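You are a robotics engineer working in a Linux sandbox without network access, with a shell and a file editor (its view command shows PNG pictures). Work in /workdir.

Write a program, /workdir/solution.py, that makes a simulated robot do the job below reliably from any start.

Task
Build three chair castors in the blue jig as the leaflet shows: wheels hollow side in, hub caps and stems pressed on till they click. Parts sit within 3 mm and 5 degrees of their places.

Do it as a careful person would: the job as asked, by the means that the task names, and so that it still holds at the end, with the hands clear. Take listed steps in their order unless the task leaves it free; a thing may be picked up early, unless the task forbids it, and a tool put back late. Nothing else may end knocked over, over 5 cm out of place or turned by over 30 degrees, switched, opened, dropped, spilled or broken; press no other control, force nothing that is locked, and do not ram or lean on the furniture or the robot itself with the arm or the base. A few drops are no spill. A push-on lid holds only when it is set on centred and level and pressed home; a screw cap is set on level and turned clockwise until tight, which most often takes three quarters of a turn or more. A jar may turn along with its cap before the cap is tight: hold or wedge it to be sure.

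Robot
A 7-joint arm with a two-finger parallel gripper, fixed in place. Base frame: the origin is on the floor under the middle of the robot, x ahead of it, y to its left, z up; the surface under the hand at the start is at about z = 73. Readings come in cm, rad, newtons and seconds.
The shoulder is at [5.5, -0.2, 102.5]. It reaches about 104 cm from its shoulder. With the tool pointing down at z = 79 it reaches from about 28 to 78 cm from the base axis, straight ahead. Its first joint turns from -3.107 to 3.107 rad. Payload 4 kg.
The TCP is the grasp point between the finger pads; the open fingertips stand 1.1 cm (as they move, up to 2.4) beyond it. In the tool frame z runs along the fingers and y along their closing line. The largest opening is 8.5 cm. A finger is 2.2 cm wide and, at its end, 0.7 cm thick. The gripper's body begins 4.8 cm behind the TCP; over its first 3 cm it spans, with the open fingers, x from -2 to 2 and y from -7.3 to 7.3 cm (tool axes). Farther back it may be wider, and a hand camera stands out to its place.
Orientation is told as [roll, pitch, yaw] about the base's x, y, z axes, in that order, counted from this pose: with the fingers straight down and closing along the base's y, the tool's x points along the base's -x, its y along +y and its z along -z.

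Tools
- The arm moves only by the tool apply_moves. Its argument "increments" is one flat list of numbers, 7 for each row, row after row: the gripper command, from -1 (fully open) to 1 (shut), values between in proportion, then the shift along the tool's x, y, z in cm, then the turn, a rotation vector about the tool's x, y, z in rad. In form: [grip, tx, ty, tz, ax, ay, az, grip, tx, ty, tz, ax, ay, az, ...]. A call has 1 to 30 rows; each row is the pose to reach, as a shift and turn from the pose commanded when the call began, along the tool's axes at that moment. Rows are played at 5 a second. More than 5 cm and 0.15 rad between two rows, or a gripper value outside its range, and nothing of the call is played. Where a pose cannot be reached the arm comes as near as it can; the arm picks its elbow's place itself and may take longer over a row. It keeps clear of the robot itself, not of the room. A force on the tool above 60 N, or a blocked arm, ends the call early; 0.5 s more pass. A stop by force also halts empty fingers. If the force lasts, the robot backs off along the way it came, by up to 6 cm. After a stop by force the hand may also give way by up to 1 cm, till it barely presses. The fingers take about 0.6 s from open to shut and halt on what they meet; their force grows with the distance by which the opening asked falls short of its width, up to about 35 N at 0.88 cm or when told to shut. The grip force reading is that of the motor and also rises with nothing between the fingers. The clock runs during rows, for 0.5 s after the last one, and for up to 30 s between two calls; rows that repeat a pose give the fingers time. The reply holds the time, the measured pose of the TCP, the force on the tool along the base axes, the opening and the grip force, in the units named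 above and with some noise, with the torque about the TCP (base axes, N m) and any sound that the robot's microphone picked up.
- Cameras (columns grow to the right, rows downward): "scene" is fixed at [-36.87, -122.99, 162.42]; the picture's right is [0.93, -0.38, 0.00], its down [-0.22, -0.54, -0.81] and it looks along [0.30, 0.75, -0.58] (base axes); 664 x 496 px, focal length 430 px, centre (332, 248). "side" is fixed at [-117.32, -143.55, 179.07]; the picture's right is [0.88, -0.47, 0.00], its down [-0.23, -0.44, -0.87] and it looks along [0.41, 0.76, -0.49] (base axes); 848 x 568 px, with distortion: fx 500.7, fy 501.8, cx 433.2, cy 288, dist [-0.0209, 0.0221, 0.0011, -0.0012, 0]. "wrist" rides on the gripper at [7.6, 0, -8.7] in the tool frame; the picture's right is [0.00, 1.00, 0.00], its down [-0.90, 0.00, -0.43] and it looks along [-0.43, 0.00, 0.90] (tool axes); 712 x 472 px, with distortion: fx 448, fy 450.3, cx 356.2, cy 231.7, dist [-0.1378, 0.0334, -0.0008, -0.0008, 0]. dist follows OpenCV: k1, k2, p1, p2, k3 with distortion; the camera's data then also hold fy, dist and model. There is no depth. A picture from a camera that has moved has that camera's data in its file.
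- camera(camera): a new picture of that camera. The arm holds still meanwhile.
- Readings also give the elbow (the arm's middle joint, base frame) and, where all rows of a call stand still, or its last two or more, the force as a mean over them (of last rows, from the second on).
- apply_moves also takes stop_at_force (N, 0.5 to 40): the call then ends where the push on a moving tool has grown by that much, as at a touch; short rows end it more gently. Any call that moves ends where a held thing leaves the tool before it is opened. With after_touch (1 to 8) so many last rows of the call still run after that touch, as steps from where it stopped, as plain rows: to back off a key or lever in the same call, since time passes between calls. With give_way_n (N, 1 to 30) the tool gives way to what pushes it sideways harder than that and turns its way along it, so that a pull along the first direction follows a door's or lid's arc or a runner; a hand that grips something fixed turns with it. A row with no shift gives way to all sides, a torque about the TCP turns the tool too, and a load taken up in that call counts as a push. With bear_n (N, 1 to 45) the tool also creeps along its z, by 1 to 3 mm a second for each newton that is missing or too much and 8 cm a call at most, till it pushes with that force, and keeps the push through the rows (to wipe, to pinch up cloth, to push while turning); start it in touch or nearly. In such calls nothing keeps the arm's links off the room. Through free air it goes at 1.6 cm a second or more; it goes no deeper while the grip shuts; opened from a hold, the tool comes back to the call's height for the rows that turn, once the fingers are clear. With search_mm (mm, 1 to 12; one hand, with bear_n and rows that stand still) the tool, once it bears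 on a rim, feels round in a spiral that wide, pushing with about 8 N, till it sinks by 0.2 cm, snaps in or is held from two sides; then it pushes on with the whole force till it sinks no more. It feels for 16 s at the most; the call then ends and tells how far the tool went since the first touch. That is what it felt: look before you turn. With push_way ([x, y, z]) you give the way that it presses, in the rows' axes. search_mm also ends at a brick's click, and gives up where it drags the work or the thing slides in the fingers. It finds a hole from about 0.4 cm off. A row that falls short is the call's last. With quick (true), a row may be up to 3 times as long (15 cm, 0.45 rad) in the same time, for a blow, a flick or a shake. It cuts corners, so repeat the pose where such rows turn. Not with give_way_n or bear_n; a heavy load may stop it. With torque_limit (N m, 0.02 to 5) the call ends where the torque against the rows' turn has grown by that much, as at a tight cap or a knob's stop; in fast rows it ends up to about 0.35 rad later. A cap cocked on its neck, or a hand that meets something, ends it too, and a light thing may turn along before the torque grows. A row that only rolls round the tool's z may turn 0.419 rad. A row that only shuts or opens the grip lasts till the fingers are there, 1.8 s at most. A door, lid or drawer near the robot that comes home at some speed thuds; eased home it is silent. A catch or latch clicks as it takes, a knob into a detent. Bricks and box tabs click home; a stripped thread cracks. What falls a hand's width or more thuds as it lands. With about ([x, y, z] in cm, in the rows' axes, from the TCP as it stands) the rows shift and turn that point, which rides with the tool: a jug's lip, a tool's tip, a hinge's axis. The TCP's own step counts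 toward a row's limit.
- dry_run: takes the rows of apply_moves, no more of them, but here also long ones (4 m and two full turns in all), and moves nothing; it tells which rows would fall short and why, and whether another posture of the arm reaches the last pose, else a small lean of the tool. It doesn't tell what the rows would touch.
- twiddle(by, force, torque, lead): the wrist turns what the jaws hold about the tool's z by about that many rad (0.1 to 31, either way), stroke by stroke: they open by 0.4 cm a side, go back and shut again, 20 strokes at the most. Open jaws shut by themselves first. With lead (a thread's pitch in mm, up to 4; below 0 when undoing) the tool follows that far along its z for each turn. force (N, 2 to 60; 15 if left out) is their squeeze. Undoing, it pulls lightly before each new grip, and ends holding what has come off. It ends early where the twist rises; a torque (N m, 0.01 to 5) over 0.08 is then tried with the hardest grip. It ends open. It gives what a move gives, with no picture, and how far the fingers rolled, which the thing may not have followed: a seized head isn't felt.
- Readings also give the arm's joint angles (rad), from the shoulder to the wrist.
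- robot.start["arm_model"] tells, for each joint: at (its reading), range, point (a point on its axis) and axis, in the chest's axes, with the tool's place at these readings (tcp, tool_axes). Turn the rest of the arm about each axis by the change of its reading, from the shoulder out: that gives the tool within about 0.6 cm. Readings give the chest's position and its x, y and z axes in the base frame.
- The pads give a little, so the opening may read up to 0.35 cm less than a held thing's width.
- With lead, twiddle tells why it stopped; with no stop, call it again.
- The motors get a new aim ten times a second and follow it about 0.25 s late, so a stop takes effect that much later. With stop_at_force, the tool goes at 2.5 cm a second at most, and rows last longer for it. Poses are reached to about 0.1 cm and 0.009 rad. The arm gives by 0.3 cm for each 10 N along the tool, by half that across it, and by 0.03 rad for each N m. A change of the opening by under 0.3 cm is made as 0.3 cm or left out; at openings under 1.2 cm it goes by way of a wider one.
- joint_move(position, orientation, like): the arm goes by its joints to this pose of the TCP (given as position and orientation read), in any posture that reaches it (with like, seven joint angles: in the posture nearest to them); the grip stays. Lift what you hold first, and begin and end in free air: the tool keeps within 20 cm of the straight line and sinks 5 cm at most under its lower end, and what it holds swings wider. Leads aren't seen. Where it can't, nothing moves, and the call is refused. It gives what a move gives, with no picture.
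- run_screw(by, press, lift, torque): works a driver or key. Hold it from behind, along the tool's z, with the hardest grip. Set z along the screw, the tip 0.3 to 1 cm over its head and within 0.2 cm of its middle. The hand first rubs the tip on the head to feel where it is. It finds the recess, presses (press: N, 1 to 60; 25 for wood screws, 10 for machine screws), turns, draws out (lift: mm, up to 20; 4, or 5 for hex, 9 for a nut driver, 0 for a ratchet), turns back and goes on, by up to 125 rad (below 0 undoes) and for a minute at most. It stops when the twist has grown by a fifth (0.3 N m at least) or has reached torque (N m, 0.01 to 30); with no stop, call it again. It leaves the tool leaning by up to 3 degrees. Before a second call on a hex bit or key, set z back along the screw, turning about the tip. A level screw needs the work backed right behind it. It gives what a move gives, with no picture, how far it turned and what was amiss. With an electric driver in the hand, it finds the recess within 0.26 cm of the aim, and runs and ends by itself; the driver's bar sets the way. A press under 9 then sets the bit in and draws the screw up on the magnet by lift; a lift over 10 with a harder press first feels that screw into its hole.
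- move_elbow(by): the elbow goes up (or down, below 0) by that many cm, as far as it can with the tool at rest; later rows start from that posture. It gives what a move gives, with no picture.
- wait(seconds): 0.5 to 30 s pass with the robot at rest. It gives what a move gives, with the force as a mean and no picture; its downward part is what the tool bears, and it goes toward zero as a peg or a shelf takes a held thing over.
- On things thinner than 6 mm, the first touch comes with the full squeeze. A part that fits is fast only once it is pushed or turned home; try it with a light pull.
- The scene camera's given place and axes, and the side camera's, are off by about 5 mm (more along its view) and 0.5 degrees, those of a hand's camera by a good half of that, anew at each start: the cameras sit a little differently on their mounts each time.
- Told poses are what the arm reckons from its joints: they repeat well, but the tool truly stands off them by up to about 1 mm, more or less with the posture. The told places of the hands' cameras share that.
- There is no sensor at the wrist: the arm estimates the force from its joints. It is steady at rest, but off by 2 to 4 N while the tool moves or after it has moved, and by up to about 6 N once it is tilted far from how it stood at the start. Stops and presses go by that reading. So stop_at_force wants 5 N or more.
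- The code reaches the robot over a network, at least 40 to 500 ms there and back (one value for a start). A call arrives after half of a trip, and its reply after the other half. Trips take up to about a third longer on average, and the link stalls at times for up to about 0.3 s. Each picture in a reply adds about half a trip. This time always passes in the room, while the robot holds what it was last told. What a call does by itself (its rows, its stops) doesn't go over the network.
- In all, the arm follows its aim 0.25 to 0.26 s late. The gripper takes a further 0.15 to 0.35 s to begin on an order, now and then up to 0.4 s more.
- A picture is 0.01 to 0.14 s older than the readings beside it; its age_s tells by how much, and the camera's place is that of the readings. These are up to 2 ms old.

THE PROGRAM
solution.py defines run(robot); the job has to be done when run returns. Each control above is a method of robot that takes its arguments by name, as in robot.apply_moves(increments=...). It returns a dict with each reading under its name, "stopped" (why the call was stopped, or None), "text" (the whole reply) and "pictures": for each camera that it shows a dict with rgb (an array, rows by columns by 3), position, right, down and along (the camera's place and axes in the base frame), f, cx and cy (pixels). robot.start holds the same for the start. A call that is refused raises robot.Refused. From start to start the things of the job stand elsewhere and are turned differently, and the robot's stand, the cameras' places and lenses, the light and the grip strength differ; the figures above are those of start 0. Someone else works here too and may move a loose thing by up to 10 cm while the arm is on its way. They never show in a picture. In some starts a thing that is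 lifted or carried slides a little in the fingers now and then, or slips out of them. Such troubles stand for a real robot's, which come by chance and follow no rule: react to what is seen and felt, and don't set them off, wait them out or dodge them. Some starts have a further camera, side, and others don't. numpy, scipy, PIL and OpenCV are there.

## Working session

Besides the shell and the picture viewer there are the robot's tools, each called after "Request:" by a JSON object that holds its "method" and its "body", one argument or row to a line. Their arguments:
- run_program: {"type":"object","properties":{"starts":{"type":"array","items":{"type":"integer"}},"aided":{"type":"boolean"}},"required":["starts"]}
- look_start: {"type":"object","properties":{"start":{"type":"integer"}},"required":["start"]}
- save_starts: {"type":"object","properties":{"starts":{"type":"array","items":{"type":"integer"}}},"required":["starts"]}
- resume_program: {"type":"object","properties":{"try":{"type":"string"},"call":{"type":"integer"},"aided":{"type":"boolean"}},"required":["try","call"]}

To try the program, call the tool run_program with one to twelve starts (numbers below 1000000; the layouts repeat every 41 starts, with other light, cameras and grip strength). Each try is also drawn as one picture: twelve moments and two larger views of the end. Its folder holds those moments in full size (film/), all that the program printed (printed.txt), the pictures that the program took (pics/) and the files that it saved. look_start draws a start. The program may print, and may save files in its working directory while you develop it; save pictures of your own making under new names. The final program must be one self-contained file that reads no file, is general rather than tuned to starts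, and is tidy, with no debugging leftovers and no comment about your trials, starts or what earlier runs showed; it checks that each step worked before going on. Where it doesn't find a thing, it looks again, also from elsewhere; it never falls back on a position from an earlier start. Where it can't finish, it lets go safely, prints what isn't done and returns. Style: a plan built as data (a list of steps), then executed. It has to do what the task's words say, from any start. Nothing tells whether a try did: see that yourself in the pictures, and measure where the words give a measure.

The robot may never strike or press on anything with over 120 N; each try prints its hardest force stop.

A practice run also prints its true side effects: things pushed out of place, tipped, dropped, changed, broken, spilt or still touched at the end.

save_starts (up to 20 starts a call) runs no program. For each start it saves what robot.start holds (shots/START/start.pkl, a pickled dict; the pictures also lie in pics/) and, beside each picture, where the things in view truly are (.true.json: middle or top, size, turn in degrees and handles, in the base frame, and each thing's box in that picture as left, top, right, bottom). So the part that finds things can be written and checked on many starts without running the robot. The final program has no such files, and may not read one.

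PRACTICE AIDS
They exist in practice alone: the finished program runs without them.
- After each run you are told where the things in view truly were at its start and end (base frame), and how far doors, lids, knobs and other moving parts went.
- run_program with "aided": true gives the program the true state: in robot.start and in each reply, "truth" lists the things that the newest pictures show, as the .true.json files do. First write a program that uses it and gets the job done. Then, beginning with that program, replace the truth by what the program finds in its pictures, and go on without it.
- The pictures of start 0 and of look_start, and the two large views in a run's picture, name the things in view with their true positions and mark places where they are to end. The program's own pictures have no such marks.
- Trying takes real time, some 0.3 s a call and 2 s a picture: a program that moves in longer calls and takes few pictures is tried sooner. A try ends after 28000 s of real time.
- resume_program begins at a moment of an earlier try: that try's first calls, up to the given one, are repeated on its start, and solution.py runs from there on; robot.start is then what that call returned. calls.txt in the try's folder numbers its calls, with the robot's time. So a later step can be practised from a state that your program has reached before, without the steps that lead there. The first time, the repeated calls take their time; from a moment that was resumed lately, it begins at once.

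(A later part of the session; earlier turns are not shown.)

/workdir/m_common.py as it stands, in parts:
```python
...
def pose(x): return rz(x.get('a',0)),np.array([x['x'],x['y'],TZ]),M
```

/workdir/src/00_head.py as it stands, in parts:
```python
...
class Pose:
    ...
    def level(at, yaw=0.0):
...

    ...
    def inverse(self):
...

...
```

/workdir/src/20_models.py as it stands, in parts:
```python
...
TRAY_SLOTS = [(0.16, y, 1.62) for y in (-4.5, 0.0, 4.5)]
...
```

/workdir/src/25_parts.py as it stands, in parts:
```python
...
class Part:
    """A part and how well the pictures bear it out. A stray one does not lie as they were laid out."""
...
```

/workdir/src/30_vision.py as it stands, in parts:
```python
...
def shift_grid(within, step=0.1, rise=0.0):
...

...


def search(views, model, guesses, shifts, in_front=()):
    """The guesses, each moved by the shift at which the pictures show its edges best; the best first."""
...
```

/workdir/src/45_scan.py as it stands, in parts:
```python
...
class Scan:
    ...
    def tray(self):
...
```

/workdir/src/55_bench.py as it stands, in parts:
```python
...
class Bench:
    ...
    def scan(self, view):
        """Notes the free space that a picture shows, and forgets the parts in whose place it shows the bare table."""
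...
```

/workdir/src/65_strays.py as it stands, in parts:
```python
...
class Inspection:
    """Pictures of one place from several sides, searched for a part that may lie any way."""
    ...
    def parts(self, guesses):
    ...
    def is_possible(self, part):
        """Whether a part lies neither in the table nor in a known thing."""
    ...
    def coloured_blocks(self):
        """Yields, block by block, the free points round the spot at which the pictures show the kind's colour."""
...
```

View /workdir/v/a.png

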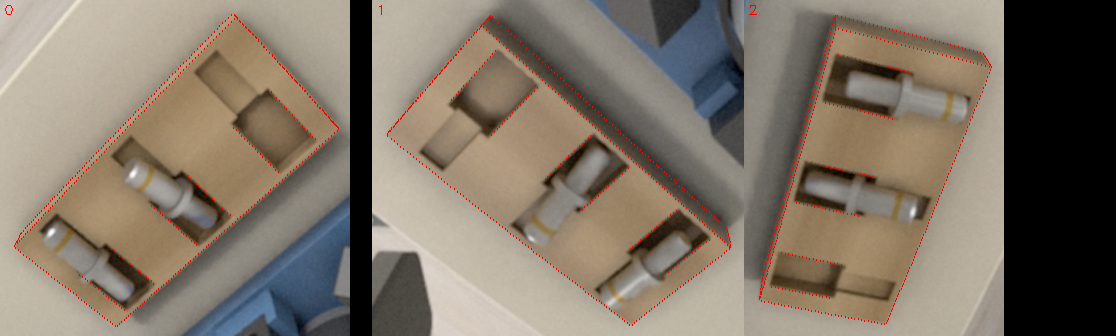

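```bash
cd /workdir && cat > t_a.py <<'E'
from t_ex import *
for d,n,kind,spot in examines('033_start83:670'):
    ns=pics(d,max(1,n-14),n)[-3:]; b=load(d,ns[0])[0]; views=[load(d,k)[1] for k in ns]
    spot=b.jig(spot); scans=[b.scan(v) for v in views]
    b.last_seen=S.Part(kind,b.tray@S.Pose.level(S.TRAY_SLOTS[1]))
    ins=S.Inspection(b,kind,scans,spot); t=time.time(); p=ins.best_part(); print(b.jig.inverse()(p.pose(kind.middle)),np.degrees(p.pose.lean),p.support,time.time()-t)
    last=b.last_seen
    for q in ins.parts(S.search(views,kind.model,[last.pose],S.shift_grid(1,.1,.5),ins.near)+[last.pose]): print(b.jig.inverse()(q.pose(kind.middle)),np.degrees(q.pose.lean),q.support,ins.is_possible(q))
    for pts in ins.coloured_blocks(): print(len(pts),b.jig.inverse()(pts.mean(0)))
E
timeout 550 python t_a.py
```

```text
[-11.292  -0.017   0.293] 3.009210887479572 0.5098687410354614 46.2387261390686
[-11.292  -0.017   0.293] 3.009210887479572 0.5098687410354614 True
[-11.898   0.02    0.124] 4.474890032267771 0.4807160198688507 True
335 [-7.54  -0.914  1.08 ]
1 [-7.592 -3.037  2.2  ]
1 [-7.45  -2.896  1.8  ]
1 [-7.45  -2.896  2.   ]
1 [-9.991 -0.063  1.   ]
1 [-7.592 -3.037  2.4  ]
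1 [-7.45  -2.896  2.2  ]
1 [-10.133  -0.205   0.8  ]
1 [-7.308 -2.754  1.8  ]
1 [-9.85  -0.205  0.6  ]
1 [-7.308 -2.754  1.6  ]
1 [-7.308 -2.754  2.   ]
1 [-7.45  -2.896  2.4  ]
1 [-10.274  -0.063   1.2  ]
1 [-7.308 -2.754  2.2  ]
1 [-9.426 -0.064  0.6  ]
1 [-9.991 -0.063  0.8  ]
1 [-10.274  -0.063   1.   ]
1 [-7.167 -2.613  1.8  ]
1 [-9.567  0.077  0.8  ]
1 [-9.709 -0.064  0.6  ]
1 [-7.167 -2.613  1.6  ]
1 [-7.45  -3.178  2.   ]
1 [-7.592 -3.32   2.2  ]
25 [-6.793 -2.048  1.072]
1 [-10.416  -0.204   0.8  ]
1 [-7.45  -3.178  2.2  ]
1 [-9.85  -0.205  0.4  ]
1 [-7.309 -3.037  1.8  ]
1 [-9.85   0.078  0.8  ]
1 [-7.592 -3.32   2.4  ]
1 [-7.309 -3.037  1.6  ]
1 [-7.309 -3.037  2.   ]
1 [-10.133   0.078   1.   ]
1 [-9.991 -0.063  0.6  ]
1 [-9.284  0.077  0.6  ]
1 [-10.274  -0.063   0.8  ]
1 [-7.45  -3.178  2.4  ]
1 [-10.275  -0.346   0.4  ]
1 [-10.557  -0.063   1.2  ]
1 [-9.426 -0.064  0.4  ]
1 [-9.567  0.077  0.6  ]
1 [-8.298 -2.612  3.8  ]
1 [-7.167 -2.896  1.8  ]
1 [-9.567 -0.206  0.2  ]
1 [-7.167 -2.896  1.6  ]
1 [-7.167 -2.896  2.   ]
1 [-9.709 -0.064  0.4  ]
1 [-10.133  -0.205   0.4  ]
1 [-10.416  -0.204   0.6  ]
1 [-10.133   0.078   0.8  ]
1 [-10.557  -0.063   1.   ]
1 [-7.167 -2.896  1.4  ]
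1 [-9.85   0.078  0.6  ]
1 [-9.85  -0.205  0.2  ]
1 [-7.451 -3.461  1.8  ]
1 [-10.274  -0.063   0.6  ]
1 [-7.451 -3.461  2.   ]
1 [-9.991 -0.063  0.4  ]
1 [-8.581 -2.611  4.   ]
1 [-9.284  0.077  0.4  ]
1 [-10.699  -0.204   0.8  ]
1 [-7.026 -2.755  1.6  ]
1 [-7.309 -3.32   1.8  ]
1 [-7.592 -3.603  2.2  ]
1 [-9.426 -0.064  0.2  ]
1 [-7.309 -3.32   1.6  ]
1 [-7.309 -3.32   2.   ]
1 [-7.451 -3.461  2.2  ]
1 [-9.425  0.219  0.6  ]
1 [-9.567  0.077  0.4  ]
1 [-10.557  -0.063   0.8  ]
1 [-7.026 -2.755  1.4  ]
1 [-7.309 -3.32   2.2  ]
1 [-10.133   0.078   0.6  ]
1 [-7.592 -3.603  2.4  ]
1 [-9.709 -0.064  0.2  ]
1 [-10.982  -0.203   1.2  ]
1 [-9.708  0.219  0.6  ]
1 [-7.168 -3.179  1.8  ]
1 [-10.416  -0.204   0.4  ]
1 [-10.133  -0.205   0.2  ]
1 [-7.451 -3.461  2.4  ]
1 [-10.84   -0.062   1.2  ]
1 [-7.168 -3.179  1.6  ]
1 [-7.026 -2.755  1.2  ]
1 [-9.85   0.078  0.4  ]
1 [-10.415   0.079   0.8  ]
22 [-6.543 -2.286  1.155]
1 [-8.44  -2.753  4.   ]
1 [-10.84   -0.345   0.6  ]
1 [-8.298 -2.612  4.   ]
1 [-10.274  -0.063   0.4  ]
1 [-10.699  -0.204   0.6  ]
1 [-7.592 -3.603  2.6  ]
1 [-10.982  -0.203   1.   ]
1 [-9.991 -0.063  0.2  ]
1 [-10.985  -2.466   3.6  ]
1 [-10.84   -0.062   1.   ]
1 [-9.85  -0.205  0.   ]
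1 [-7.026 -3.038  1.6  ]
1 [-9.991  0.219  0.6  ]
1 [-10.557  -0.063   0.6  ]
1 [-9.284  0.077  0.2  ]
1 [-7.168 -3.179  1.2  ]
1 [-8.014 -1.763 -0.4  ]
1 [-8.014 -2.046 -0.4  ]
1 [-9.142  0.218  0.4  ]
1 [-9.425  0.219  0.4  ]
1 [-9.567  0.077  0.2  ]
1 [-10.698   0.079   1.   ]
1 [-7.026 -3.038  1.4  ]
1 [-10.133   0.078   0.4  ]
1 [-9.708  0.219  0.4  ]
1 [-10.415   0.079   0.6  ]
1 [-10.416  -0.204   0.2  ]
1 [-7.026 -3.038  1.2  ]
1 [-10.982  -0.203   0.8  ]
1 [-8.581 -2.611  4.2  ]
1 [-9.85   0.078  0.2  ]
1 [-9.709 -0.064  0.   ]
1 [-11.123  -0.345   0.8  ]
1 [-10.84   -0.062   0.8  ]
1 [-7.31  -3.603  1.8  ]
1 [-8.299 -2.894  4.   ]
1 [-7.451 -3.744  2.   ]
1 [-8.723 -2.752  4.2  ]
1 [-10.84   -0.345   0.4  ]
1 [-7.593 -3.885  2.   ]
1 [-7.31  -3.603  1.6  ]
1 [-7.31  -3.603  2.   ]
1 [-7.873 -1.905 -0.4  ]
1 [-10.699  -0.204   0.4  ]
10 [-6.458 -1.341  2.74 ]
1 [-10.698   0.079   0.8  ]
1 [-7.168 -3.462  1.8  ]
1 [-7.872 -1.622 -0.4  ]
1 [-10.844  -2.608   3.8  ]
1 [-7.451 -3.744  2.2  ]
1 [-11.123  -0.062   1.4  ]
1 [-7.873 -2.188 -0.4  ]
1 [-10.274   0.22    0.6  ]
1 [-7.168 -3.462  1.6  ]
1 [-7.168 -3.462  2.   ]
1 [-7.593 -3.885  2.2  ]
1 [-10.981   0.079   1.4  ]
1 [-9.991  0.219  0.4  ]
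1 [-10.557  -0.063   0.4  ]
1 [-7.026 -3.038  1.   ]
1 [-9.142  0.218  0.2  ]
1 [-9.425  0.219  0.2  ]
1 [-7.734 -4.027  2.2  ]
1 [-7.168 -3.462  1.4  ]
1 [-9.991 -0.063  0.   ]
1 [-6.884 -2.896  1.2  ]
1 [-10.557   0.22    0.8  ]
1 [-7.451 -3.744  2.4  ]
1 [-11.123  -0.062   1.2  ]
1 [-9.284  0.077  0.   ]
1 [-7.593 -3.885  2.4  ]
1 [-11.264  -0.203   1.2  ]
1 [-10.981   0.079   1.2  ]
1 [-7.026 -3.321  1.6  ]
1 [-9.001  0.359  0.4  ]
1 [-10.415   0.079   0.4  ]
1 [-10.133   0.078   0.2  ]
1 [-10.982  -0.203   0.6  ]
1 [-8.44  -2.753  4.2  ]
1 [-9.708  0.219  0.2  ]
1 [-9.567  0.077  0.   ]
1 [-10.84   -0.062   0.6  ]
1 [-9.996 -2.892  4.2  ]
1 [-7.026 -3.321  1.4  ]
1 [-10.132   0.361   0.6  ]
1 [-10.698   0.079   0.6  ]
1 [-8.722 -2.47   4.4  ]
1 [-6.884 -2.896  1.   ]
1 [-10.84   -0.345   0.2  ]
1 [-11.123  -0.062   1.   ]
1 [-9.849  0.361  0.4  ]
1 [-8.864 -2.611  4.4  ]
1 [-10.699  -0.204   0.2  ]
1 [-11.264  -0.203   1.   ]
1 [-10.981   0.079   1.   ]
1 [-10.274   0.22    0.4  ]
1 [-9.85   0.078  0.   ]
1 [-7.026 -3.321  1.2  ]
1 [-9.005 -2.752  4.4  ]
1 [-9.991  0.219  0.2  ]
1 [-10.557  -0.063   0.2  ]
1 [-10.557   0.22    0.6  ]
1 [-10.84    0.221   1.   ]
1 [-6.885 -3.179  1.4  ]
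1 [-9.284  0.36   0.2  ]
1 [-10.982  -0.203   0.4  ]
26 [-6.345 -2.283  1.769]
1 [-9.995 -2.609  4.4  ]
1 [-9.142  0.218  0.   ]
1 [-9.425  0.219  0.   ]
1 [-10.415   0.079   0.2  ]
1 [-6.885 -3.179  1.2  ]
1 [-7.026 -3.321  1.   ]
1 [-11.123  -0.345   0.4  ]
1 [-10.84   -0.062   0.4  ]
1 [-11.123  -0.062   0.8  ]
1 [-10.844  -2.608   4.   ]
1 [-7.873 -1.905 -0.6  ]
1 [-8.723 -2.752  4.4  ]
1 [-9.854 -2.751  4.4  ]
1 [-11.264  -0.203   0.8  ]
1 [-10.981   0.079   0.8  ]
1 [-10.132   0.361   0.4  ]
1 [-7.31  -3.886  1.8  ]
1 [-7.304  0.074  1.8  ]
1 [-7.873 -2.188 -0.6  ]
1 [-7.452 -4.027  1.8  ]
1 [-7.31  -3.886  1.6  ]
1 [-7.31  -3.886  2.   ]
1 [-7.168 -3.745  1.8  ]
1 [-10.133   0.078   0.   ]
1 [-7.163 -0.068  1.8  ]
1 [-7.304  0.074  1.6  ]
1 [-7.304  0.074  2.   ]
1 [-7.445  0.216  1.8  ]
1 [-10.698   0.079   0.4  ]
1 [-9.713 -2.892  4.4  ]
1 [-9.708  0.219  0.   ]
1 [-7.452 -4.027  1.6  ]
1 [-7.452 -4.027  2.   ]
1 [-7.168 -3.745  1.6  ]
1 [-7.163 -0.068  1.6  ]
1 [-7.445  0.216  2.   ]
1 [-11.406  -0.344   0.8  ]
1 [-10.84    0.221   0.8  ]
1 [-7.593 -4.168  1.8  ]
1 [-7.31  -3.886  2.2  ]
1 [-7.304  0.074  2.2  ]
1 [-7.593 -4.168  2.   ]
1 [-7.027 -3.603  1.6  ]
1 [-7.452 -4.027  2.2  ]
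1 [-7.168 -3.745  1.4  ]
1 [-10.274   0.22    0.2  ]
1 [-6.885 -3.179  1.   ]
1 [-7.022 -0.209  1.6  ]
1 [-7.163 -0.068  1.4  ]
1 [-7.445  0.216  2.2  ]
1 [-10.985  -2.466   4.   ]
1 [-10.84   -0.345   0.   ]
1 [-10.557   0.22    0.4  ]
1 [-6.743 -3.038  1.2  ]
1 [-10.699  -0.204   0.   ]
1 [-7.593 -4.168  2.2  ]
1 [-7.027 -3.603  1.4  ]
1 [-7.022 -0.209  1.4  ]
1 [-7.587  0.357  2.2  ]
1 [-10.137  -2.75    4.4  ]
1 [-7.735 -4.309  1.8  ]
1 [-11.123  -0.062   0.6  ]
1 [-7.731 -1.764 -0.6  ]
1 [-7.732 -2.047 -0.6  ]
1 [-9.996 -2.892  4.4  ]
1 [-7.452 -4.027  2.4  ]
1 [-7.168 -3.745  1.2  ]
1 [-11.406  -0.061   1.2  ]
1 [-11.122   0.221   1.2  ]
1 [-7.735 -4.309  1.6  ]
1 [-7.735 -4.309  2.   ]
1 [-9.005 -2.469  4.6  ]
1 [-9.991  0.219  0.   ]
1 [-10.557  -0.063   0.   ]
1 [-11.264  -0.203   0.6  ]
1 [-10.981   0.079   0.6  ]
1 [-10.982  -0.203   0.2  ]
1 [-11.123  -0.345   0.2  ]
1 [-10.84   -0.062   0.2  ]
1 [-7.593 -4.168  2.4  ]
1 [-7.027 -3.603  1.2  ]
1 [-7.022 -0.209  1.2  ]
1 [-7.587  0.357  2.4  ]
1 [-10.415   0.361   0.4  ]
1 [-11.406  -0.344   0.6  ]
1 [-10.84    0.221   0.6  ]
1 [-10.561  -2.891   4.2  ]
1 [-10.132   0.361   0.2  ]
1 [-6.743 -3.038  1.   ]
1 [-6.885 -3.179  0.8  ]
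1 [-10.415   0.079   0.   ]
1 [-10.698   0.079   0.2  ]
1 [-11.264   0.08    1.   ]
1 [-7.877 -4.451  1.8  ]
1 [-8.864 -2.611  4.6  ]
1 [-11.406  -0.061   1.   ]
1 [-11.122   0.221   1.   ]
1 [-7.877 -4.451  1.6  ]
1 [-6.885 -3.462  1.2  ]
1 [-9.288 -2.752  4.6  ]
1 [-6.881 -0.351  1.2  ]
1 [-7.728  0.499  2.4  ]
1 [-10.698   0.362   0.6  ]
1 [-7.593 -4.168  2.6  ]
1 [-11.547  -0.203   1.   ]
1 [-10.981   0.362   1.   ]
1 [-7.022 -0.209  1.   ]
1 [-7.587  0.357  2.6  ]
1 [-10.557   0.22    0.2  ]
1 [-10.844  -2.608   4.2  ]
1 [-10.278  -2.891   4.4  ]
1 [-10.274   0.22    0.   ]
1 [-11.123  -0.062   0.4  ]
1 [-10.137  -3.033   4.4  ]
1 [-6.743 -3.038  0.8  ]
1 [-11.264  -0.203   0.4  ]
1 [-10.981   0.079   0.4  ]
1 [-6.885 -3.462  1.   ]
1 [-7.873 -2.188 -0.8  ]
1 [-9.995 -2.609  4.6  ]
1 [-11.264   0.08    0.8  ]
1 [-9.43  -2.893  4.6  ]
1 [-6.739 -0.493  1.2  ]
1 [-6.881 -0.351  1.   ]
1 [-7.728  0.499  2.6  ]
1 [-7.871 -0.491 -0.4  ]
1 [-9.854 -2.751  4.6  ]
1 [-11.406  -0.061   0.8  ]
1 [-11.122   0.221   0.8  ]
1 [-8.012 -0.349 -0.4  ]
1 [-11.406  -0.344   0.4  ]
1 [-10.84    0.221   0.4  ]
1 [-10.415   0.361   0.2  ]
1 [-10.985  -2.466   4.2  ]
1 [-9.713 -2.892  4.6  ]
1 [-10.982  -0.203   0.   ]
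1 [-11.547  -0.203   0.8  ]
1 [-10.981   0.362   0.8  ]
1 [-7.169 -4.027  1.8  ]
1 [-8.153 -0.208 -0.4  ]
1 [-11.123  -0.345   0.   ]
1 [-10.84   -0.062   0.   ]
1 [-7.31  -4.169  1.8  ]
1 [-7.169 -4.027  1.6  ]
1 [-7.169 -4.027  2.   ]
1 [-7.304  0.357  1.8  ]
20 [-6.24  -2.565  1.58 ]
1 [-7.31  -4.169  2.   ]
1 [-7.027 -3.886  1.6  ]
1 [-7.021  0.074  1.6  ]
1 [-11.268  -2.466   4.   ]
1 [-11.548  -0.485   0.4  ]
1 [-10.698   0.362   0.4  ]
1 [-6.743 -3.321  1.   ]
1 [-6.739 -0.493  1.   ]
1 [-7.869  0.641  2.6  ]
1 [-11.265  -0.486   0.   ]
1 [-10.698   0.079   0.   ]
1 [-7.452 -4.31   1.8  ]
1 [-7.169 -4.027  1.4  ]
1 [-7.163  0.215  1.4  ]
1 [-7.732 -2.047 -0.8  ]
1 [-6.885 -3.462  0.8  ]
1 [-9.572 -3.034  4.6  ]
28 [-6.366 -1.028  1.829]
1 [-7.452 -4.31   2.   ]
1 [-7.31  -4.169  1.4  ]
1 [-7.027 -3.886  1.4  ]
1 [-7.021  0.074  1.4  ]
1 [-8.294 -0.066 -0.4  ]
1 [-10.137  -2.75    4.6  ]
1 [-11.264   0.08    0.6  ]
1 [-10.42   -3.033   4.4  ]
1 [-9.996 -2.892  4.6  ]
1 [-11.123  -0.062   0.2  ]
1 [-11.406  -0.061   0.6  ]
1 [-11.122   0.221   0.6  ]
1 [-6.886 -3.745  1.4  ]
1 [-6.88  -0.068  1.4  ]
1 [-11.126  -2.325   4.2  ]
1 [-7.732 -2.33  -0.8  ]
1 [-10.279  -3.174   4.4  ]
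1 [-10.561  -2.891   4.4  ]
1 [-10.557   0.22    0.   ]
1 [-11.264  -0.203   0.2  ]
1 [-10.981   0.079   0.2  ]
1 [-7.163  0.215  1.2  ]
1 [-7.594 -4.451  1.8  ]
1 [-7.027 -3.886  1.2  ]
1 [-7.021  0.074  1.2  ]
1 [-7.594 -4.451  1.6  ]
1 [-7.586  0.64   2.   ]
1 [-9.854 -3.034  4.6  ]
1 [-11.547  -0.203   0.6  ]
1 [-10.981   0.362   0.6  ]
1 [-10.702  -2.749   4.4  ]
1 [-6.602 -3.18   1.   ]
1 [-6.743 -3.321  0.8  ]
1 [-11.406  -0.344   0.2  ]
1 [-10.84    0.221   0.2  ]
1 [-7.869  0.641  2.8  ]
1 [-6.886 -3.745  1.2  ]
1 [-6.88  -0.068  1.2  ]
1 [-9.147 -2.61   4.8  ]
1 [-9.429 -2.61   4.8  ]
1 [-7.594 -4.451  1.4  ]
1 [-10.415   0.361   0.   ]
1 [-11.405   0.221   1.   ]
1 [-11.127  -2.607   4.2  ]
1 [-10.844  -2.608   4.4  ]
1 [-11.548  -0.485   0.2  ]
1 [-10.698   0.362   0.2  ]
1 [-7.027 -3.886  1.   ]
1 [-7.021  0.074  1.   ]
1 [-11.547   0.08    1.   ]
1 [-11.264   0.363   1.   ]
1 [-7.735 -4.592  1.6  ]
1 [-7.735 -4.592  2.   ]
1 [-7.729 -0.35  -0.4  ]
1 [-7.586  0.64   2.4  ]
1 [-11.83   -0.202   1.2  ]
1 [-9.288 -2.752  4.8  ]
1 [-7.87  -0.208 -0.4  ]
1 [-8.152  0.641  3.2  ]
1 [-7.871 -0.491 -0.6  ]
1 [-10.278  -2.891   4.6  ]
1 [-6.886 -3.745  1.   ]
1 [-6.88  -0.068  1.   ]
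1 [-11.688  -0.061   1.   ]
1 [-9.571 -2.751  4.8  ]
1 [-11.264   0.08    0.4  ]
1 [-7.735 -4.592  1.4  ]
1 [-8.012 -0.349 -0.6  ]
1 [-10.137  -3.033   4.6  ]
1 [-10.42  -2.75   4.6 ]
1 [-6.602 -3.18   0.8  ]
1 [-11.406  -0.061   0.4  ]
1 [-11.122   0.221   0.4  ]
1 [-8.012 -0.066 -0.4  ]
1 [-6.743 -3.321  0.6  ]
1 [-7.869  0.641  3.   ]
1 [-8.153 -0.208 -0.6  ]
1 [-10.985  -2.466   4.4  ]
1 [-9.996 -3.175  4.6  ]
1 [-11.547  -0.203   0.4  ]
1 [-10.981   0.362   0.4  ]
1 [-7.727  0.782  2.4  ]
1 [-6.744 -3.604  1.   ]
1 [-6.739 -0.21   1.   ]
1 [-7.586  0.64   2.6  ]
1 [-11.123  -0.062   0.   ]
1 [-11.83   -0.202   1.   ]
1 [-7.877 -4.734  1.8  ]
1 [-9.995 -2.609  4.8  ]
1 [-11.405   0.221   0.8  ]
1 [-9.43  -2.893  4.8  ]
1 [-11.268  -2.466   4.2  ]
1 [-11.264  -0.203   0.   ]
1 [-10.981   0.079   0.   ]
1 [-11.547   0.08    0.8  ]
1 [-7.877 -4.734  1.6  ]
1 [-9.854 -2.751  4.8  ]
1 [-10.136  -2.467   4.8  ]
1 [-8.153  0.075 -0.4  ]
1 [-8.294 -0.066 -0.6  ]
1 [-10.844  -2.891   4.4  ]
1 [-8.295 -0.349 -0.8  ]
1 [-11.406  -0.344   0.   ]
1 [-10.84    0.221   0.   ]
1 [-6.886 -3.745  0.8  ]
1 [-9.713 -2.892  4.8  ]
1 [-6.88  -0.068  0.8  ]
1 [-11.689  -0.344   0.4  ]
1 [-11.688  -0.061   0.8  ]
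1 [-7.877 -4.734  2.2  ]
1 [-6.602 -3.18   0.6  ]
1 [-7.727  0.782  2.6  ]
1 [-7.735 -4.592  2.6  ]
1 [-11.972  -0.343   1.   ]
13 [-6.34  -2.506  1.492]
1 [-7.028 -4.169  1.6  ]
1 [-11.126  -2.325   4.4  ]
1 [-8.152  0.641  3.4  ]
1 [-8.294  0.217 -0.4  ]
1 [-7.169 -4.31   1.6  ]
1 [-10.985  -2.749   4.4  ]
1 [-7.877 -4.734  1.2  ]
1 [-7.877 -4.734  2.4  ]
1 [-6.744 -3.604  0.8  ]
1 [-9.572 -3.034  4.8  ]
1 [-6.739 -0.21   0.8  ]
1 [-10.698   0.362   0.   ]
1 [-11.83   -0.202   0.8  ]
1 [-11.264   0.08    0.2  ]
1 [-10.42   -3.033   4.6  ]
1 [-7.028 -4.169  1.4  ]
1 [-11.406  -0.061   0.2  ]
1 [-11.122   0.221   0.2  ]
1 [-10.279  -3.174   4.6  ]
1 [-10.561  -2.891   4.6  ]
1 [-11.271  -4.446   1.6  ]
1 [-6.88   0.215  1.4  ]
1 [-10.137  -2.75    4.8  ]
1 [-11.405   0.221   0.6  ]
1 [-7.869  0.641  3.2  ]
1 [-7.169 -4.31   1.4  ]
1 [-6.886 -4.028  1.4  ]
1 [-8.019 -4.875  1.6  ]
1 [-9.996 -2.892  4.8  ]
1 [-10.278  -2.609   4.8  ]
1 [-11.547   0.08    0.6  ]
1 [-11.264   0.363   0.6  ]
1 [-11.547  -0.203   0.2  ]
1 [-10.138  -3.316   4.6  ]
1 [-10.702  -2.749   4.6  ]
1 [-7.311 -4.451  1.4  ]
1 [-7.021  0.356  1.2  ]
1 [-9.854 -3.034  4.8  ]
1 [-8.019 -4.875  1.4  ]
1 [-8.019 -4.875  2.2  ]
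1 [-11.688  -0.061   0.6  ]
1 [-11.122   0.504   0.6  ]
1 [-7.028 -4.169  1.2  ]
1 [-7.729 -0.35  -0.6  ]
1 [-11.127  -2.607   4.4  ]
1 [-6.88   0.215  1.2  ]
1 [-6.598 -0.351  0.8  ]
1 [-7.727  0.782  2.8  ]
1 [-6.602 -3.463  0.8  ]
1 [-11.972  -0.343   0.8  ]
1 [-7.169 -4.31   1.2  ]
1 [-6.886 -4.028  1.2  ]
1 [-7.87  -0.208 -0.6  ]
1 [-11.689  -0.344   0.2  ]
1 [-7.871 -0.491 -0.8  ]
1 [-6.739  0.073  1.2  ]
1 [-10.844  -2.608   4.6  ]
1 [-7.87   0.075 -0.4  ]
1 [-6.744 -3.887  1.2  ]
1 [-8.012 -0.066 -0.6  ]
1 [-7.729 -0.632 -0.8  ]
1 [-8.012 -0.349 -0.8  ]
1 [-9.713 -3.175  4.8  ]
1 [-6.744 -3.604  0.6  ]
1 [-6.739 -0.21   0.6  ]
1 [-11.83   -0.202   0.6  ]
1 [-8.01   0.782  3.2  ]
1 [-7.021  0.356  1.   ]
1 [-8.153 -0.208 -0.8  ]
1 [-6.88   0.215  1.   ]
1 [-6.886 -4.028  1.   ]
1 [-9.712 -2.609  5.   ]
1 [-10.278  -2.891   4.8  ]
1 [-8.011  0.216 -0.4  ]
1 [-7.452 -4.593  1.2  ]
1 [-11.405   0.221   0.4  ]
1 [-9.288 -2.752  5.   ]
1 [-8.153  0.075 -0.6  ]
1 [-11.268  -2.466   4.4  ]
1 [-10.137  -3.033   4.8  ]
1 [-10.42  -2.75   4.8 ]
1 [-8.152  0.641  3.6  ]
1 [-7.869  0.923  2.8  ]
1 [-11.547   0.08    0.4  ]
1 [-11.264   0.363   0.4  ]
1 [-10.985  -2.466   4.6  ]
1 [-6.739  0.073  1.   ]
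1 [-7.586  0.923  2.2  ]
1 [-6.744 -3.887  1.   ]
1 [-9.571 -2.751  5.   ]
< truncated lines 570-1380 >
...[-6.037 -4.029 -0.6  ]
1 [-6.034 -1.766  5.   ]
1 [-6.031  0.214 -0.6  ]
1 [-13.386  -0.058   1.   ]
1 [-6.313  1.062  0.   ]
1 [-6.322 -4.877  0.   ]
1 [-6.321 -4.594 -0.4  ]
1 [-6.313  0.78  -0.4  ]
1 [-6.172  0.921  0.   ]
1 [-6.454  1.204  0.   ]
1 [-7.584  2.337  2.   ]
1 [-6.463 -5.018  0.   ]
1 [-6.18  -4.736  0.   ]
1 [-6.179 -4.453 -0.4  ]
1 [-6.172  0.638 -0.4  ]
1 [-6.034 -1.484  5.   ]
1 [-7.584  2.337  2.2  ]
1 [-6.605 -5.16   0.   ]
7 [-4.781 -1.203  3.857]
1 [-6.038 -4.312 -0.4  ]
1 [-6.031  0.496 -0.4  ]
1 [-13.386  -0.341   0.4  ]
1 [-7.595 -5.582 -0.4  ]
1 [-6.746 -5.301  0.   ]
1 [-7.878 -5.582 -0.6  ]
1 [-8.303 -5.723 -0.6  ]
1 [-6.033 -1.201  5.   ]
1 [-6.322 -5.16   0.4  ]
1 [-6.747 -5.584  0.6  ]
1 [-7.313 -5.583 -0.2  ]
1 [-6.464 -5.301  0.4  ]
1 [-6.888 -5.442  0.   ]
1 [-13.527  -0.2     1.   ]
22 [-5.698 -0.365  4.764]
34 [-3.984 -1.998  4.012]
1 [-6.172  0.921 -0.2  ]
1 [-6.605 -5.442  0.4  ]
1 [-6.463 -5.018 -0.2  ]
1 [-6.18  -4.736 -0.2  ]
1 [-6.03   0.779 -0.2  ]
1 [-6.605 -5.16  -0.2  ]
1 [-6.038 -4.595 -0.2  ]
1 [-6.037 -4.029 -0.8  ]
1 [-6.031  0.214 -0.8  ]
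1 [-7.03  -5.583  0.   ]
1 [-13.527  -0.2     0.8  ]
1 [-6.18  -5.019  0.2  ]
1 [-6.179 -4.453 -0.6  ]
1 [-6.172  0.638 -0.6  ]
1 [-6.322 -5.16   0.2  ]
1 [-6.747 -5.584  0.4  ]
1 [-7.301  2.337  2.   ]
1 [-6.746 -5.301 -0.2  ]
1 [-6.464 -5.301  0.2  ]
1 [-7.301  2.337  2.2  ]
1 [-6.038 -4.312 -0.6  ]
1 [-6.031  0.496 -0.6  ]
1 [-7.595 -5.582 -0.6  ]
1 [-6.034 -1.766  5.2  ]
1 [-6.605 -5.442  0.2  ]
26 [-5.042  0.038  4.577]
1 [-6.888 -5.442 -0.2  ]
1 [-8.303 -5.723 -0.8  ]
1 [-6.888 -5.725  0.4  ]
1 [-13.527  -0.2     0.6  ]
1 [-6.034 -1.484  5.2  ]
1 [-6.172  0.921 -0.4  ]
1 [-6.18  -4.736 -0.4  ]
1 [-6.747 -5.584  0.2  ]
1 [-6.18  -5.019  0.   ]
1 [-6.171  1.204  0.   ]
1 [-7.442  2.478  1.8  ]
1 [-6.322 -5.16   0.   ]
1 [-6.312  1.345  0.   ]
1 [-7.442  2.478  2.   ]
8 [-3.682 -1.08   3.8  ]
1 [-7.03  -5.583 -0.2  ]
1 [-6.033 -1.201  5.2  ]
1 [-6.038 -4.595 -0.4  ]
44 [-5.264 -0.35   5.082]
1 [-7.442  2.478  2.2  ]
1 [-7.737 -5.724 -0.6  ]
1 [-6.888 -5.725  0.2  ]
1 [-7.442  2.478  2.4  ]
1 [-6.605 -5.442  0.   ]
1 [-6.464 -5.584  0.6  ]
1 [-7.171 -5.724 -0.2  ]
1 [-6.038 -4.312 -0.8  ]
1 [-6.031  0.496 -0.8  ]
1 [-7.595 -5.582 -0.8  ]
1 [-6.747 -5.584  0.   ]
1 [-6.18  -5.019 -0.2  ]
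1 [-6.171  1.204 -0.2  ]
1 [-6.322 -5.16  -0.2  ]
1 [-6.039 -4.878 -0.2  ]
1 [-6.03   1.062 -0.2  ]
1 [-6.312  1.345 -0.2  ]
1 [-6.172  0.921 -0.6  ]
1 [-6.18  -4.736 -0.6  ]
1 [-6.464 -5.584  0.4  ]
1 [-6.464 -5.301 -0.2  ]
1 [-7.583  2.62   2.2  ]
1 [-6.034 -1.766  5.4  ]
1 [-6.03   0.779 -0.6  ]
1 [-6.038 -4.595 -0.6  ]
1 [-6.888 -5.725  0.   ]
1 [-6.034 -1.484  5.4  ]
1 [-6.605 -5.442 -0.2  ]
1 [-7.454 -5.724 -0.6  ]
1 [-7.737 -5.724 -0.8  ]
1 [-6.606 -5.725  0.4  ]
1 [-6.322 -5.443  0.2  ]
1 [-7.171 -5.724 -0.4  ]
1 [-6.747 -5.584 -0.2  ]
1 [-6.033 -1.201  5.4  ]
1 [-7.03  -5.866  0.   ]
67 [-4.347 -0.173  4.725]
1 [-6.18  -5.019 -0.4  ]
1 [-6.171  1.204 -0.4  ]
1 [-6.322 -5.16  -0.4  ]
1 [-6.039 -4.878 -0.4  ]
1 [-6.03   1.062 -0.4  ]
1 [-6.888 -5.725 -0.2  ]
1 [-6.606 -5.725  0.2  ]
1 [-6.464 -5.301 -0.4  ]
59 [-5.183 -0.248  5.339]
1 [-6.181 -5.302  0.   ]
1 [-6.171  1.487  0.   ]
1 [-7.3   2.62  1.6 ]
1 [-7.3   2.62  2.  ]
1 [-6.03   0.779 -0.8  ]
1 [-6.038 -4.595 -0.8  ]
1 [-6.322 -5.443  0.   ]
1 [-6.605 -5.442 -0.4  ]
1 [-7.3   2.62  2.2 ]
1 [-7.454 -5.724 -0.8  ]
1 [-6.747 -5.867  0.2  ]
1 [-6.464 -5.584  0.   ]
1 [-7.03  -5.866 -0.2  ]
38 [-3.831 -2.127  4.153]
1 [-6.456  0.073  5.4  ]
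1 [-6.606 -5.725  0.   ]
1 [-6.171  1.204 -0.6  ]
1 [-6.039 -5.16  -0.2  ]
1 [-6.039 -4.878 -0.6  ]
1 [-6.03   1.062 -0.6  ]
1 [-6.03   1.345 -0.2  ]
1 [-6.034 -1.484  5.6  ]
1 [-6.888 -5.725 -0.4  ]
1 [-6.181 -5.302 -0.2  ]
1 [-6.171  1.487 -0.2  ]
1 [-7.442  2.761  2.   ]
1 [-7.596 -5.865 -0.8  ]
1 [-6.322 -5.443 -0.2  ]
1 [-7.442  2.761  2.2  ]
1 [-7.313 -5.866 -0.6  ]
17 [-4.385 -0.471  5.106]
1 [-6.747 -5.867  0.   ]
1 [-6.033 -1.201  5.6  ]
1 [-7.442  2.761  2.4  ]
1 [-6.464 -5.584 -0.2  ]
1 [-7.03  -5.866 -0.4  ]
1 [-6.464 -5.867  0.4  ]
1 [-6.606 -5.725 -0.2  ]
1 [-6.889 -6.008  0.   ]
1 [-6.323 -5.726  0.2  ]
1 [-6.033 -0.918  5.6  ]
1 [-6.039 -5.16  -0.4  ]
1 [-6.03   1.345 -0.4  ]
1 [-5.892 -1.625  5.6  ]
1 [-6.181 -5.302 -0.4  ]
1 [-6.171  1.487 -0.4  ]
1 [-7.583  2.903  2.   ]
1 [-6.039 -4.878 -0.8  ]
1 [-6.03   1.062 -0.8  ]
1 [-6.747 -5.867 -0.2  ]
1 [-6.322 -5.443 -0.4  ]
1 [-6.312  1.628 -0.4  ]
1 [-7.583  2.903  2.2  ]
1 [-6.464 -5.867  0.2  ]
1 [-5.892 -1.342  5.6  ]
1 [-7.159  2.761  1.8  ]
1 [-7.159  2.761  1.6  ]
15 [-3.791 -2.09   4.507]
1 [-6.464 -5.584 -0.4  ]
1 [-6.181 -5.585  0.   ]
1 [-7.03  -5.866 -0.6  ]
1 [-6.889 -6.008 -0.2  ]
1 [-6.032 -0.635  5.6  ]
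1 [-6.314 -0.069  5.6  ]
1 [-6.323 -5.726  0.   ]
1 [-6.606 -5.725 -0.4  ]
85 [-4.867 -0.351  5.6  ]
1 [-6.034 -1.484  5.8  ]
1 [-6.464 -5.867  0.   ]
1 [-6.039 -5.16  -0.6  ]
1 [-6.03   1.345 -0.6  ]
1 [-7.455 -6.007 -0.8  ]
1 [-6.181 -5.302 -0.6  ]
1 [-6.747 -5.867 -0.4  ]
1 [-7.3    2.902  1.8  ]
1 [-6.033 -1.201  5.8  ]
1 [-7.172 -6.007 -0.6  ]
1 [-6.029  1.628 -0.2  ]
1 [-7.3    2.902  1.6  ]
1 [-7.3    2.902  2.   ]
1 [-6.04  -5.443 -0.2  ]
1 [-6.322 -5.443 -0.6  ]
1 [-6.17   1.769 -0.2  ]
1 [-7.3    2.902  2.2  ]
1 [-6.181 -5.585 -0.2  ]
1 [-6.315 -0.352  5.8  ]
1 [-6.606 -6.008  0.   ]
1 [-6.464 -5.584 -0.6  ]
1 [-6.323 -5.726 -0.2  ]
1 [-6.889 -6.008 -0.4  ]
1 [-6.033 -0.918  5.8  ]
1 [-6.606 -5.725 -0.6  ]
82 [-3.907 -0.248  4.846]
1 [-6.464 -5.867 -0.2  ]
1 [-6.314  0.214  5.6  ]
1 [-5.892 -1.342  5.8  ]
1 [-6.039 -5.16  -0.8  ]
1 [-6.03   1.345 -0.8  ]
1 [-7.441  3.044  2.   ]
1 [-6.029  1.628 -0.4  ]
1 [-6.747 -5.867 -0.6  ]
1 [-6.04  -5.443 -0.4  ]
1 [-6.181 -5.302 -0.8  ]
1 [-7.03  -6.149 -0.4  ]
1 [-6.17   1.769 -0.4  ]
1 [-7.441  3.044  2.2  ]
1 [-6.606 -6.008 -0.2  ]
1 [-6.181 -5.585 -0.4  ]
1 [-7.172 -6.007 -0.8  ]
1 [-6.322 -5.443 -0.8  ]
1 [-6.323 -6.009  0.2  ]
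1 [-6.314 -0.069  5.8  ]
1 [-6.032 -0.635  5.8  ]
1 [-5.892 -1.059  5.8  ]
1 [-7.441  3.044  2.4  ]
1 [-6.323 -5.726 -0.4  ]
6 [-4.504 -2.924  4.567]
1 [-6.748 -6.149 -0.2  ]
1 [-6.464 -5.867 -0.4  ]
1 [-6.606 -5.725 -0.8  ]
1 [-6.173 -0.211  5.8  ]
1 [-6.182 -5.867  0.   ]
16 [-4.256 -0.452  5.2  ]
1 [-5.891 -0.777  5.8  ]
1 [-6.029  1.628 -0.6  ]
1 [-6.04  -5.443 -0.6  ]
1 [-6.323 -6.009  0.   ]
1 [-7.03  -6.149 -0.6  ]
1 [-6.606 -6.008 -0.4  ]
1 [-6.747 -5.867 -0.8  ]
1 [-6.17   1.769 -0.6  ]
1 [-6.181 -5.585 -0.6  ]
1 [-6.032 -0.352  5.8  ]
1 [-7.158  3.044  1.8  ]
1 [-7.158  3.044  1.6  ]
1 [-5.189 -4.03   4.6  ]
1 [-5.747  1.062  4.6  ]
1 [-6.04  -5.726 -0.2  ]
1 [-6.029  1.911 -0.2  ]
1 [-5.464  1.061  4.2  ]
1 [-6.323 -5.726 -0.6  ]
1 [-6.465 -6.15   0.   ]
1 [-6.314  0.214  5.8  ]
1 [-6.748 -6.149 -0.4  ]
1 [-6.889 -6.008 -0.8  ]
1 [-6.182 -5.867 -0.2  ]
1 [-6.464 -5.867 -0.6  ]
1 [-5.75  -0.918  5.8  ]
1 [-7.172 -6.29  -0.6  ]
1 [-5.891 -0.494  5.8  ]
1 [-6.173  0.072  5.8  ]
1 [-6.323 -6.009 -0.2  ]
1 [-5.181  1.061  3.8  ]
1 [-5.047 -3.889  4.6  ]
1 [-6.606 -6.008 -0.6  ]
1 [-6.029  1.628 -0.8  ]
96 [-4.648 -0.513  5.731]
51 [-3.664 -2.05   4.537]
1 [-7.03  -6.149 -0.8  ]
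1 [-7.3    3.185  2.   ]
1 [-5.047 -3.606  4.8  ]
1 [-5.605  1.203  4.4  ]
1 [-6.181 -5.585 -0.8  ]
1 [-6.465 -6.15  -0.2  ]
1 [-6.04  -5.726 -0.4  ]
1 [-6.029  1.911 -0.4  ]
1 [-7.3    3.185  2.2  ]
1 [-5.464  1.061  4.4  ]
1 [-6.323 -5.726 -0.8  ]
1 [-6.182 -5.867 -0.4  ]
1 [-5.323  1.202  4.   ]
1 [-5.888  1.203  4.8  ]
1 [-6.748 -6.149 -0.6  ]
1 [-5.189 -4.03   4.8  ]
1 [-5.747  1.062  4.8  ]
1 [-4.906 -3.748  4.6  ]
1 [-6.606 -6.291 -0.2  ]
1 [-6.464 -5.867 -0.8  ]
1 [-7.172 -6.29  -0.8  ]
1 [-6.323 -6.009 -0.4  ]
1 [-5.181  1.061  4.   ]
1 [-6.889 -6.291 -0.6  ]
1 [-6.031  0.496  5.6  ]
1 [-7.441  3.327  2.   ]
1 [-6.172  0.355  5.8  ]
1 [-6.606 -6.008 -0.8  ]
1 [-6.465 -6.15  -0.4  ]
1 [-5.047 -3.889  4.8  ]
1 [-5.747  1.344  4.6  ]
1 [-7.441  3.327  2.2  ]
1 [-6.04  -5.726 -0.6  ]
1 [-5.464  1.344  4.2  ]
1 [-6.171  1.204  5.2  ]
1 [-6.029  1.911 -0.6  ]
1 [-6.03   1.062  5.2  ]
1 [-5.605  1.203  4.6  ]
1 [-6.031  0.214  5.8  ]
1 [-5.889  0.92   5.2  ]
1 [-6.182 -5.867 -0.6  ]
1 [-5.323  1.202  4.2  ]
1 [-6.17   2.052 -0.6  ]
1 [-4.764 -3.607  4.6  ]
1 [-5.464  1.061  4.6  ]
1 [-6.748 -6.149 -0.8  ]
1 [-6.606 -6.291 -0.4  ]
1 [-5.748  0.779  5.2  ]
1 [-6.323 -6.009 -0.6  ]
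1 [-5.181  1.061  4.2  ]
1 [-6.03   1.345  5.   ]
1 [-5.888  1.203  5.   ]
1 [-5.747  1.062  5.   ]
1 [-4.906 -3.748  4.8  ]
1 [-6.889 -6.291 -0.8  ]
1 [-6.465 -6.15  -0.6  ]
1 [-5.605  1.486  4.4  ]
5 [-4.566 -3.352  4.32 ]
1 [-5.464  1.344  4.4  ]
1 [-6.029  1.911 -0.8  ]
1 [-4.623 -3.748  4.4  ]
1 [-4.622 -3.465  4.6  ]
1 [-5.888  1.486  4.8  ]
1 [-5.747  1.344  4.8  ]
1 [-6.182 -5.867 -0.8  ]
1 [-5.323  1.202  4.4  ]
1 [-6.172  0.638  5.8  ]
1 [-5.047 -3.889  5.   ]
1 [-5.605  1.203  4.8  ]
1 [-6.606 -6.291 -0.6  ]
1 [-6.03   0.779  5.6  ]
1 [-6.171  1.204  5.4  ]
1 [-6.03   1.062  5.4  ]
1 [-6.312  1.345  5.4  ]
1 [-4.764 -3.607  4.8  ]
1 [-6.031  0.496  5.8  ]
1 [-7.031 -6.432 -0.8  ]
1 [-6.323 -6.009 -0.8  ]
1 [-5.181  1.061  4.4  ]
1 [-5.464  1.061  4.8  ]
1 [-5.889  0.638  5.6  ]
1 [-5.047 -3.606  5.2  ]
1 [-5.889  0.92   5.4  ]
1 [-5.89   0.355  5.8  ]
1 [-5.748  0.779  5.4  ]
1 [-6.748 -6.432 -0.6  ]
1 [-4.906 -4.031  4.8  ]
1 [-6.03   1.345  5.2  ]
1 [-6.465 -6.15  -0.8  ]
1 [-5.888  1.203  5.2  ]
1 [-6.171  1.487  5.2  ]
1 [-5.746  1.627  4.6  ]
1 [-4.906 -3.748  5.   ]
1 [-5.605  1.486  4.6  ]
1 [-5.189 -4.03   5.2  ]
1 [-5.747  1.062  5.2  ]
1 [-8.148  3.186 -0.6  ]
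1 [-5.464  1.344  4.6  ]
1 [-4.623 -3.748  4.6  ]
1 [-5.606  0.92   5.2  ]
1 [-6.606 -6.291 -0.8  ]
1 [-4.622 -3.465  4.8  ]
1 [-5.323  1.202  4.6  ]
1 [-5.888  1.486  5.   ]
1 [-5.747  1.344  5.   ]
1 [-6.029  1.628  5.   ]
1 [-5.048 -4.172  5.   ]
1 [-4.764 -3.89   4.8  ]
1 [-5.605  1.203  5.   ]
1 [-5.181  1.061  4.6  ]
1 [-5.047 -3.889  5.2  ]
1 [-4.764 -3.607  5.   ]
1 [-5.464  1.061  5.   ]
1 [-6.172  0.921  5.8  ]
1 [-6.748 -6.432 -0.8  ]
1 [-6.171  1.204  5.6  ]
1 [-6.03   0.779  5.8  ]
1 [-6.03   1.062  5.6  ]
1 [-6.312  1.345  5.6  ]
35 [-3.417 -2.255  4.583]
1 [-8.148  3.186 -0.8  ]
1 [-5.889  0.92   5.6  ]
1 [-6.454  1.487  5.6  ]
1 [-4.906 -4.031  5.   ]
1 [-5.889  0.638  5.8  ]
1 [-5.746  1.627  4.8  ]
1 [-5.605  1.486  4.8  ]
1 [-6.03   1.345  5.4  ]
1 [-5.748  0.779  5.6  ]
1 [-5.888  1.203  5.4  ]
1 [-6.171  1.487  5.4  ]
1 [-5.464  1.344  4.8  ]
1 [-4.623 -3.748  4.8  ]
1 [-4.906 -3.748  5.2  ]
1 [-5.747  1.062  5.4  ]
1 [-6.312  1.628  5.4  ]
1 [-5.748  0.496  5.8  ]
1 [-6.89  -6.573 -0.8  ]
1 [-5.323  1.202  4.8  ]
1 [-5.606  0.92   5.4  ]
1 [-5.888  1.486  5.2  ]
1 [-5.181  1.061  4.8  ]
1 [-4.764 -3.89   5.   ]
1 [-5.747  1.344  5.2  ]
1 [-6.029  1.628  5.2  ]
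1 [-5.048 -4.172  5.2  ]
1 [-5.605  1.203  5.2  ]
1 [-6.17   1.769  5.2  ]
1 [-5.047 -3.889  5.4  ]
1 [-4.764 -3.607  5.2  ]
1 [-5.464  1.061  5.2  ]
1 [-5.746  1.627  5.   ]
1 [-5.605  1.486  5.   ]
1 [-5.887  1.769  5.   ]
1 [-4.906 -4.031  5.2  ]
1 [-6.171  1.204  5.8  ]
1 [-6.03   1.062  5.8  ]
1 [-6.312  1.345  5.8  ]
1 [-5.464  1.344  5.   ]
1 [-4.623 -3.748  5.   ]
1 [-5.889  0.92   5.8  ]
1 [-6.454  1.487  5.8  ]
1 [-4.906 -3.748  5.4  ]
1 [-6.03   1.345  5.6  ]
1 [-5.323  1.202  5.   ]
1 [-5.888  1.203  5.6  ]
1 [-6.171  1.487  5.6  ]
1 [-5.748  0.779  5.8  ]
1 [-6.595  1.629  5.8  ]
1 [-5.747  1.062  5.6  ]
1 [-6.312  1.628  5.6  ]
17 [-3.364 -2.178  4.412]
1 [-8.148  3.469 -0.6  ]
1 [-5.606  0.92   5.6  ]
1 [-6.453  1.77   5.6  ]
1 [-4.764 -3.89   5.2  ]
1 [-5.888  1.486  5.4  ]
1 [-5.606  0.637  5.8  ]
1 [-5.747  1.344  5.4  ]
1 [-6.029  1.628  5.4  ]
1 [-4.482 -3.89   4.8  ]
1 [-4.905 -3.465  5.6  ]
1 [-5.605  1.203  5.4  ]
1 [-6.17   1.769  5.4  ]
1 [-8.289  3.611 -0.4  ]
1 [-3.347 -1.912  0.8  ]
1 [-4.764 -3.607  5.4  ]
1 [-5.047 -3.889  5.6  ]
1 [-5.464  1.061  5.4  ]
1 [-6.312  1.911  5.4  ]
1 [-3.348 -2.195  0.8  ]
1 [-3.347 -1.629  0.8  ]
1 [-4.623 -4.031  5.   ]
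1 [-3.346 -1.346  0.8  ]
1 [-3.348 -2.477  0.8  ]
1 [-5.887  1.769  5.2  ]
1 [-4.906 -4.031  5.4  ]
1 [-3.347 -1.912  0.6  ]
1 [-5.464  1.344  5.2  ]
1 [-6.029  1.911  5.2  ]
1 [-4.623 -3.748  5.2  ]
1 [-3.348 -2.195  0.6  ]
1 [-5.323  1.202  5.2  ]
1 [-3.346 -1.063  0.8  ]
1 [-4.906 -3.748  5.6  ]
1 [-3.346 -1.346  0.6  ]
1 [-3.348 -2.477  0.6  ]
1 [-6.03   1.345  5.8  ]
1 [-4.765 -4.172  5.2  ]
1 [-5.888  1.203  5.8  ]
1 [-6.171  1.487  5.8  ]
1 [-5.181  1.061  5.2  ]
1 [-4.482 -3.89   5.   ]
1 [-6.312  1.628  5.8  ]
1 [-4.764 -3.89   5.4  ]
1 [-3.346 -1.063  0.6  ]
1 [-5.888  1.486  5.6  ]
1 [-6.029  1.628  5.6  ]
1 [-6.453  1.77   5.8  ]
6 [-3.277 -2.36   3.867]
1 [-6.17   1.769  5.6  ]
1 [-4.905 -3.465  5.8  ]
1 [-4.764 -3.607  5.6  ]
1 [-5.465  0.778  5.8  ]
1 [-6.312  1.911  5.6  ]
1 [-4.623 -4.031  5.2  ]
1 [-4.906 -4.314  5.4  ]
1 [-5.887  1.769  5.4  ]
1 [-3.206 -2.053  0.8  ]
1 [-3.346 -0.78   0.6  ]
1 [-6.029  1.911  5.4  ]
1 [-4.623 -3.748  5.4  ]
1 [-4.906 -4.031  5.6  ]
1 [-3.207 -2.336  0.8  ]
1 [-3.205 -1.488  0.8  ]
1 [-6.17   2.052  5.4  ]
1 [-3.206 -2.053  0.6  ]
1 [-3.205 -1.205  0.8  ]
1 [-4.764 -3.324  5.8  ]
1 [-3.207 -2.619  0.8  ]
1 [-4.765 -4.172  5.4  ]
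1 [-5.181  1.061  5.4  ]
1 [-4.906 -3.748  5.8  ]
1 [-8.289  3.894 -0.2  ]
1 [-3.207 -2.336  0.6  ]
1 [-4.764 -3.89   5.6  ]
1 [-3.205 -1.205  0.6  ]
1 [-3.204 -0.922  0.8  ]
1 [-5.888  1.486  5.8  ]
1 [-6.029  1.628  5.8  ]
1 [-6.17   1.769  5.8  ]
1 [-4.623 -4.031  5.4  ]
1 [-4.764 -3.607  5.8  ]
1 [-6.312  1.911  5.8  ]
1 [-4.622 -3.183  5.8  ]
1 [-3.204 -0.922  0.6  ]
1 [-8.289  3.894 -0.4  ]
2 [-4.123 -0.143  4.7  ]
1 [-6.029  1.911  5.6  ]
1 [-4.623 -3.748  5.6  ]
1 [-6.453  2.053  5.8  ]
1 [-3.064 -1.912  0.8  ]
1 [-6.17   2.052  5.6  ]
1 [-3.065 -2.195  0.8  ]
1 [-4.482 -4.173  5.2  ]
1 [-4.482 -3.89   5.4  ]
1 [-8.147  3.752 -0.8  ]
1 [-3.064 -1.346  0.8  ]
1 [-4.765 -4.172  5.6  ]
1 [-3.065 -2.478  0.8  ]
1 [-5.181  1.061  5.6  ]
1 [-6.311  2.194  5.6  ]
1 [-3.064 -1.912  0.6  ]
1 [-4.622 -3.465  5.8  ]
1 [-3.065 -2.195  0.6  ]
1 [-4.764 -3.89   5.8  ]
1 [-4.48  -3.041  5.8  ]
1 [-3.063 -1.064  0.8  ]
1 [-4.481 -3.607  5.6  ]
1 [-3.064 -1.346  0.6  ]
1 [-3.065 -2.478  0.6  ]
1 [-4.624 -4.314  5.4  ]
1 [-4.623 -4.031  5.6  ]
1 [-4.34  -3.749  5.4  ]
1 [-3.063 -1.064  0.6  ]
1 [-4.906 -4.314  5.8  ]
1 [-5.887  1.769  5.8  ]
1 [-4.481 -3.324  5.8  ]
1 [-6.029  1.911  5.8  ]
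1 [-4.623 -3.748  5.8  ]
1 [-4.482 -4.173  5.4  ]
1 [-4.34  -3.466  5.6  ]
1 [-6.17   2.052  5.8  ]
1 [-4.765 -4.455  5.6  ]
1 [-4.482 -3.89   5.6  ]
1 [-4.339 -2.9    5.8  ]
1 [-2.923 -2.054  0.8  ]
1 [-2.923 -1.771  0.8  ]
1 [-4.765 -4.172  5.8  ]
1 [-6.311  2.194  5.8  ]
1 [-2.924 -2.337  0.8  ]
1 [-2.922 -1.488  0.8  ]
1 [-4.34  -4.032  5.4  ]
1 [-2.923 -2.054  0.6  ]
1 [-4.624 -4.314  5.6  ]
1 [-2.924 -2.619  0.8  ]
1 [-2.922 -1.205  0.8  ]
1 [-6.452  2.335  5.8  ]
1 [-4.481 -3.607  5.8  ]
1 [-4.339 -3.183  5.8  ]
1 [-2.924 -2.337  0.6  ]
1 [-2.922 -1.488  0.6  ]
1 [-4.623 -4.031  5.8  ]
1 [-4.34  -3.749  5.6  ]
1 [-8.147  4.035 -0.6  ]
```

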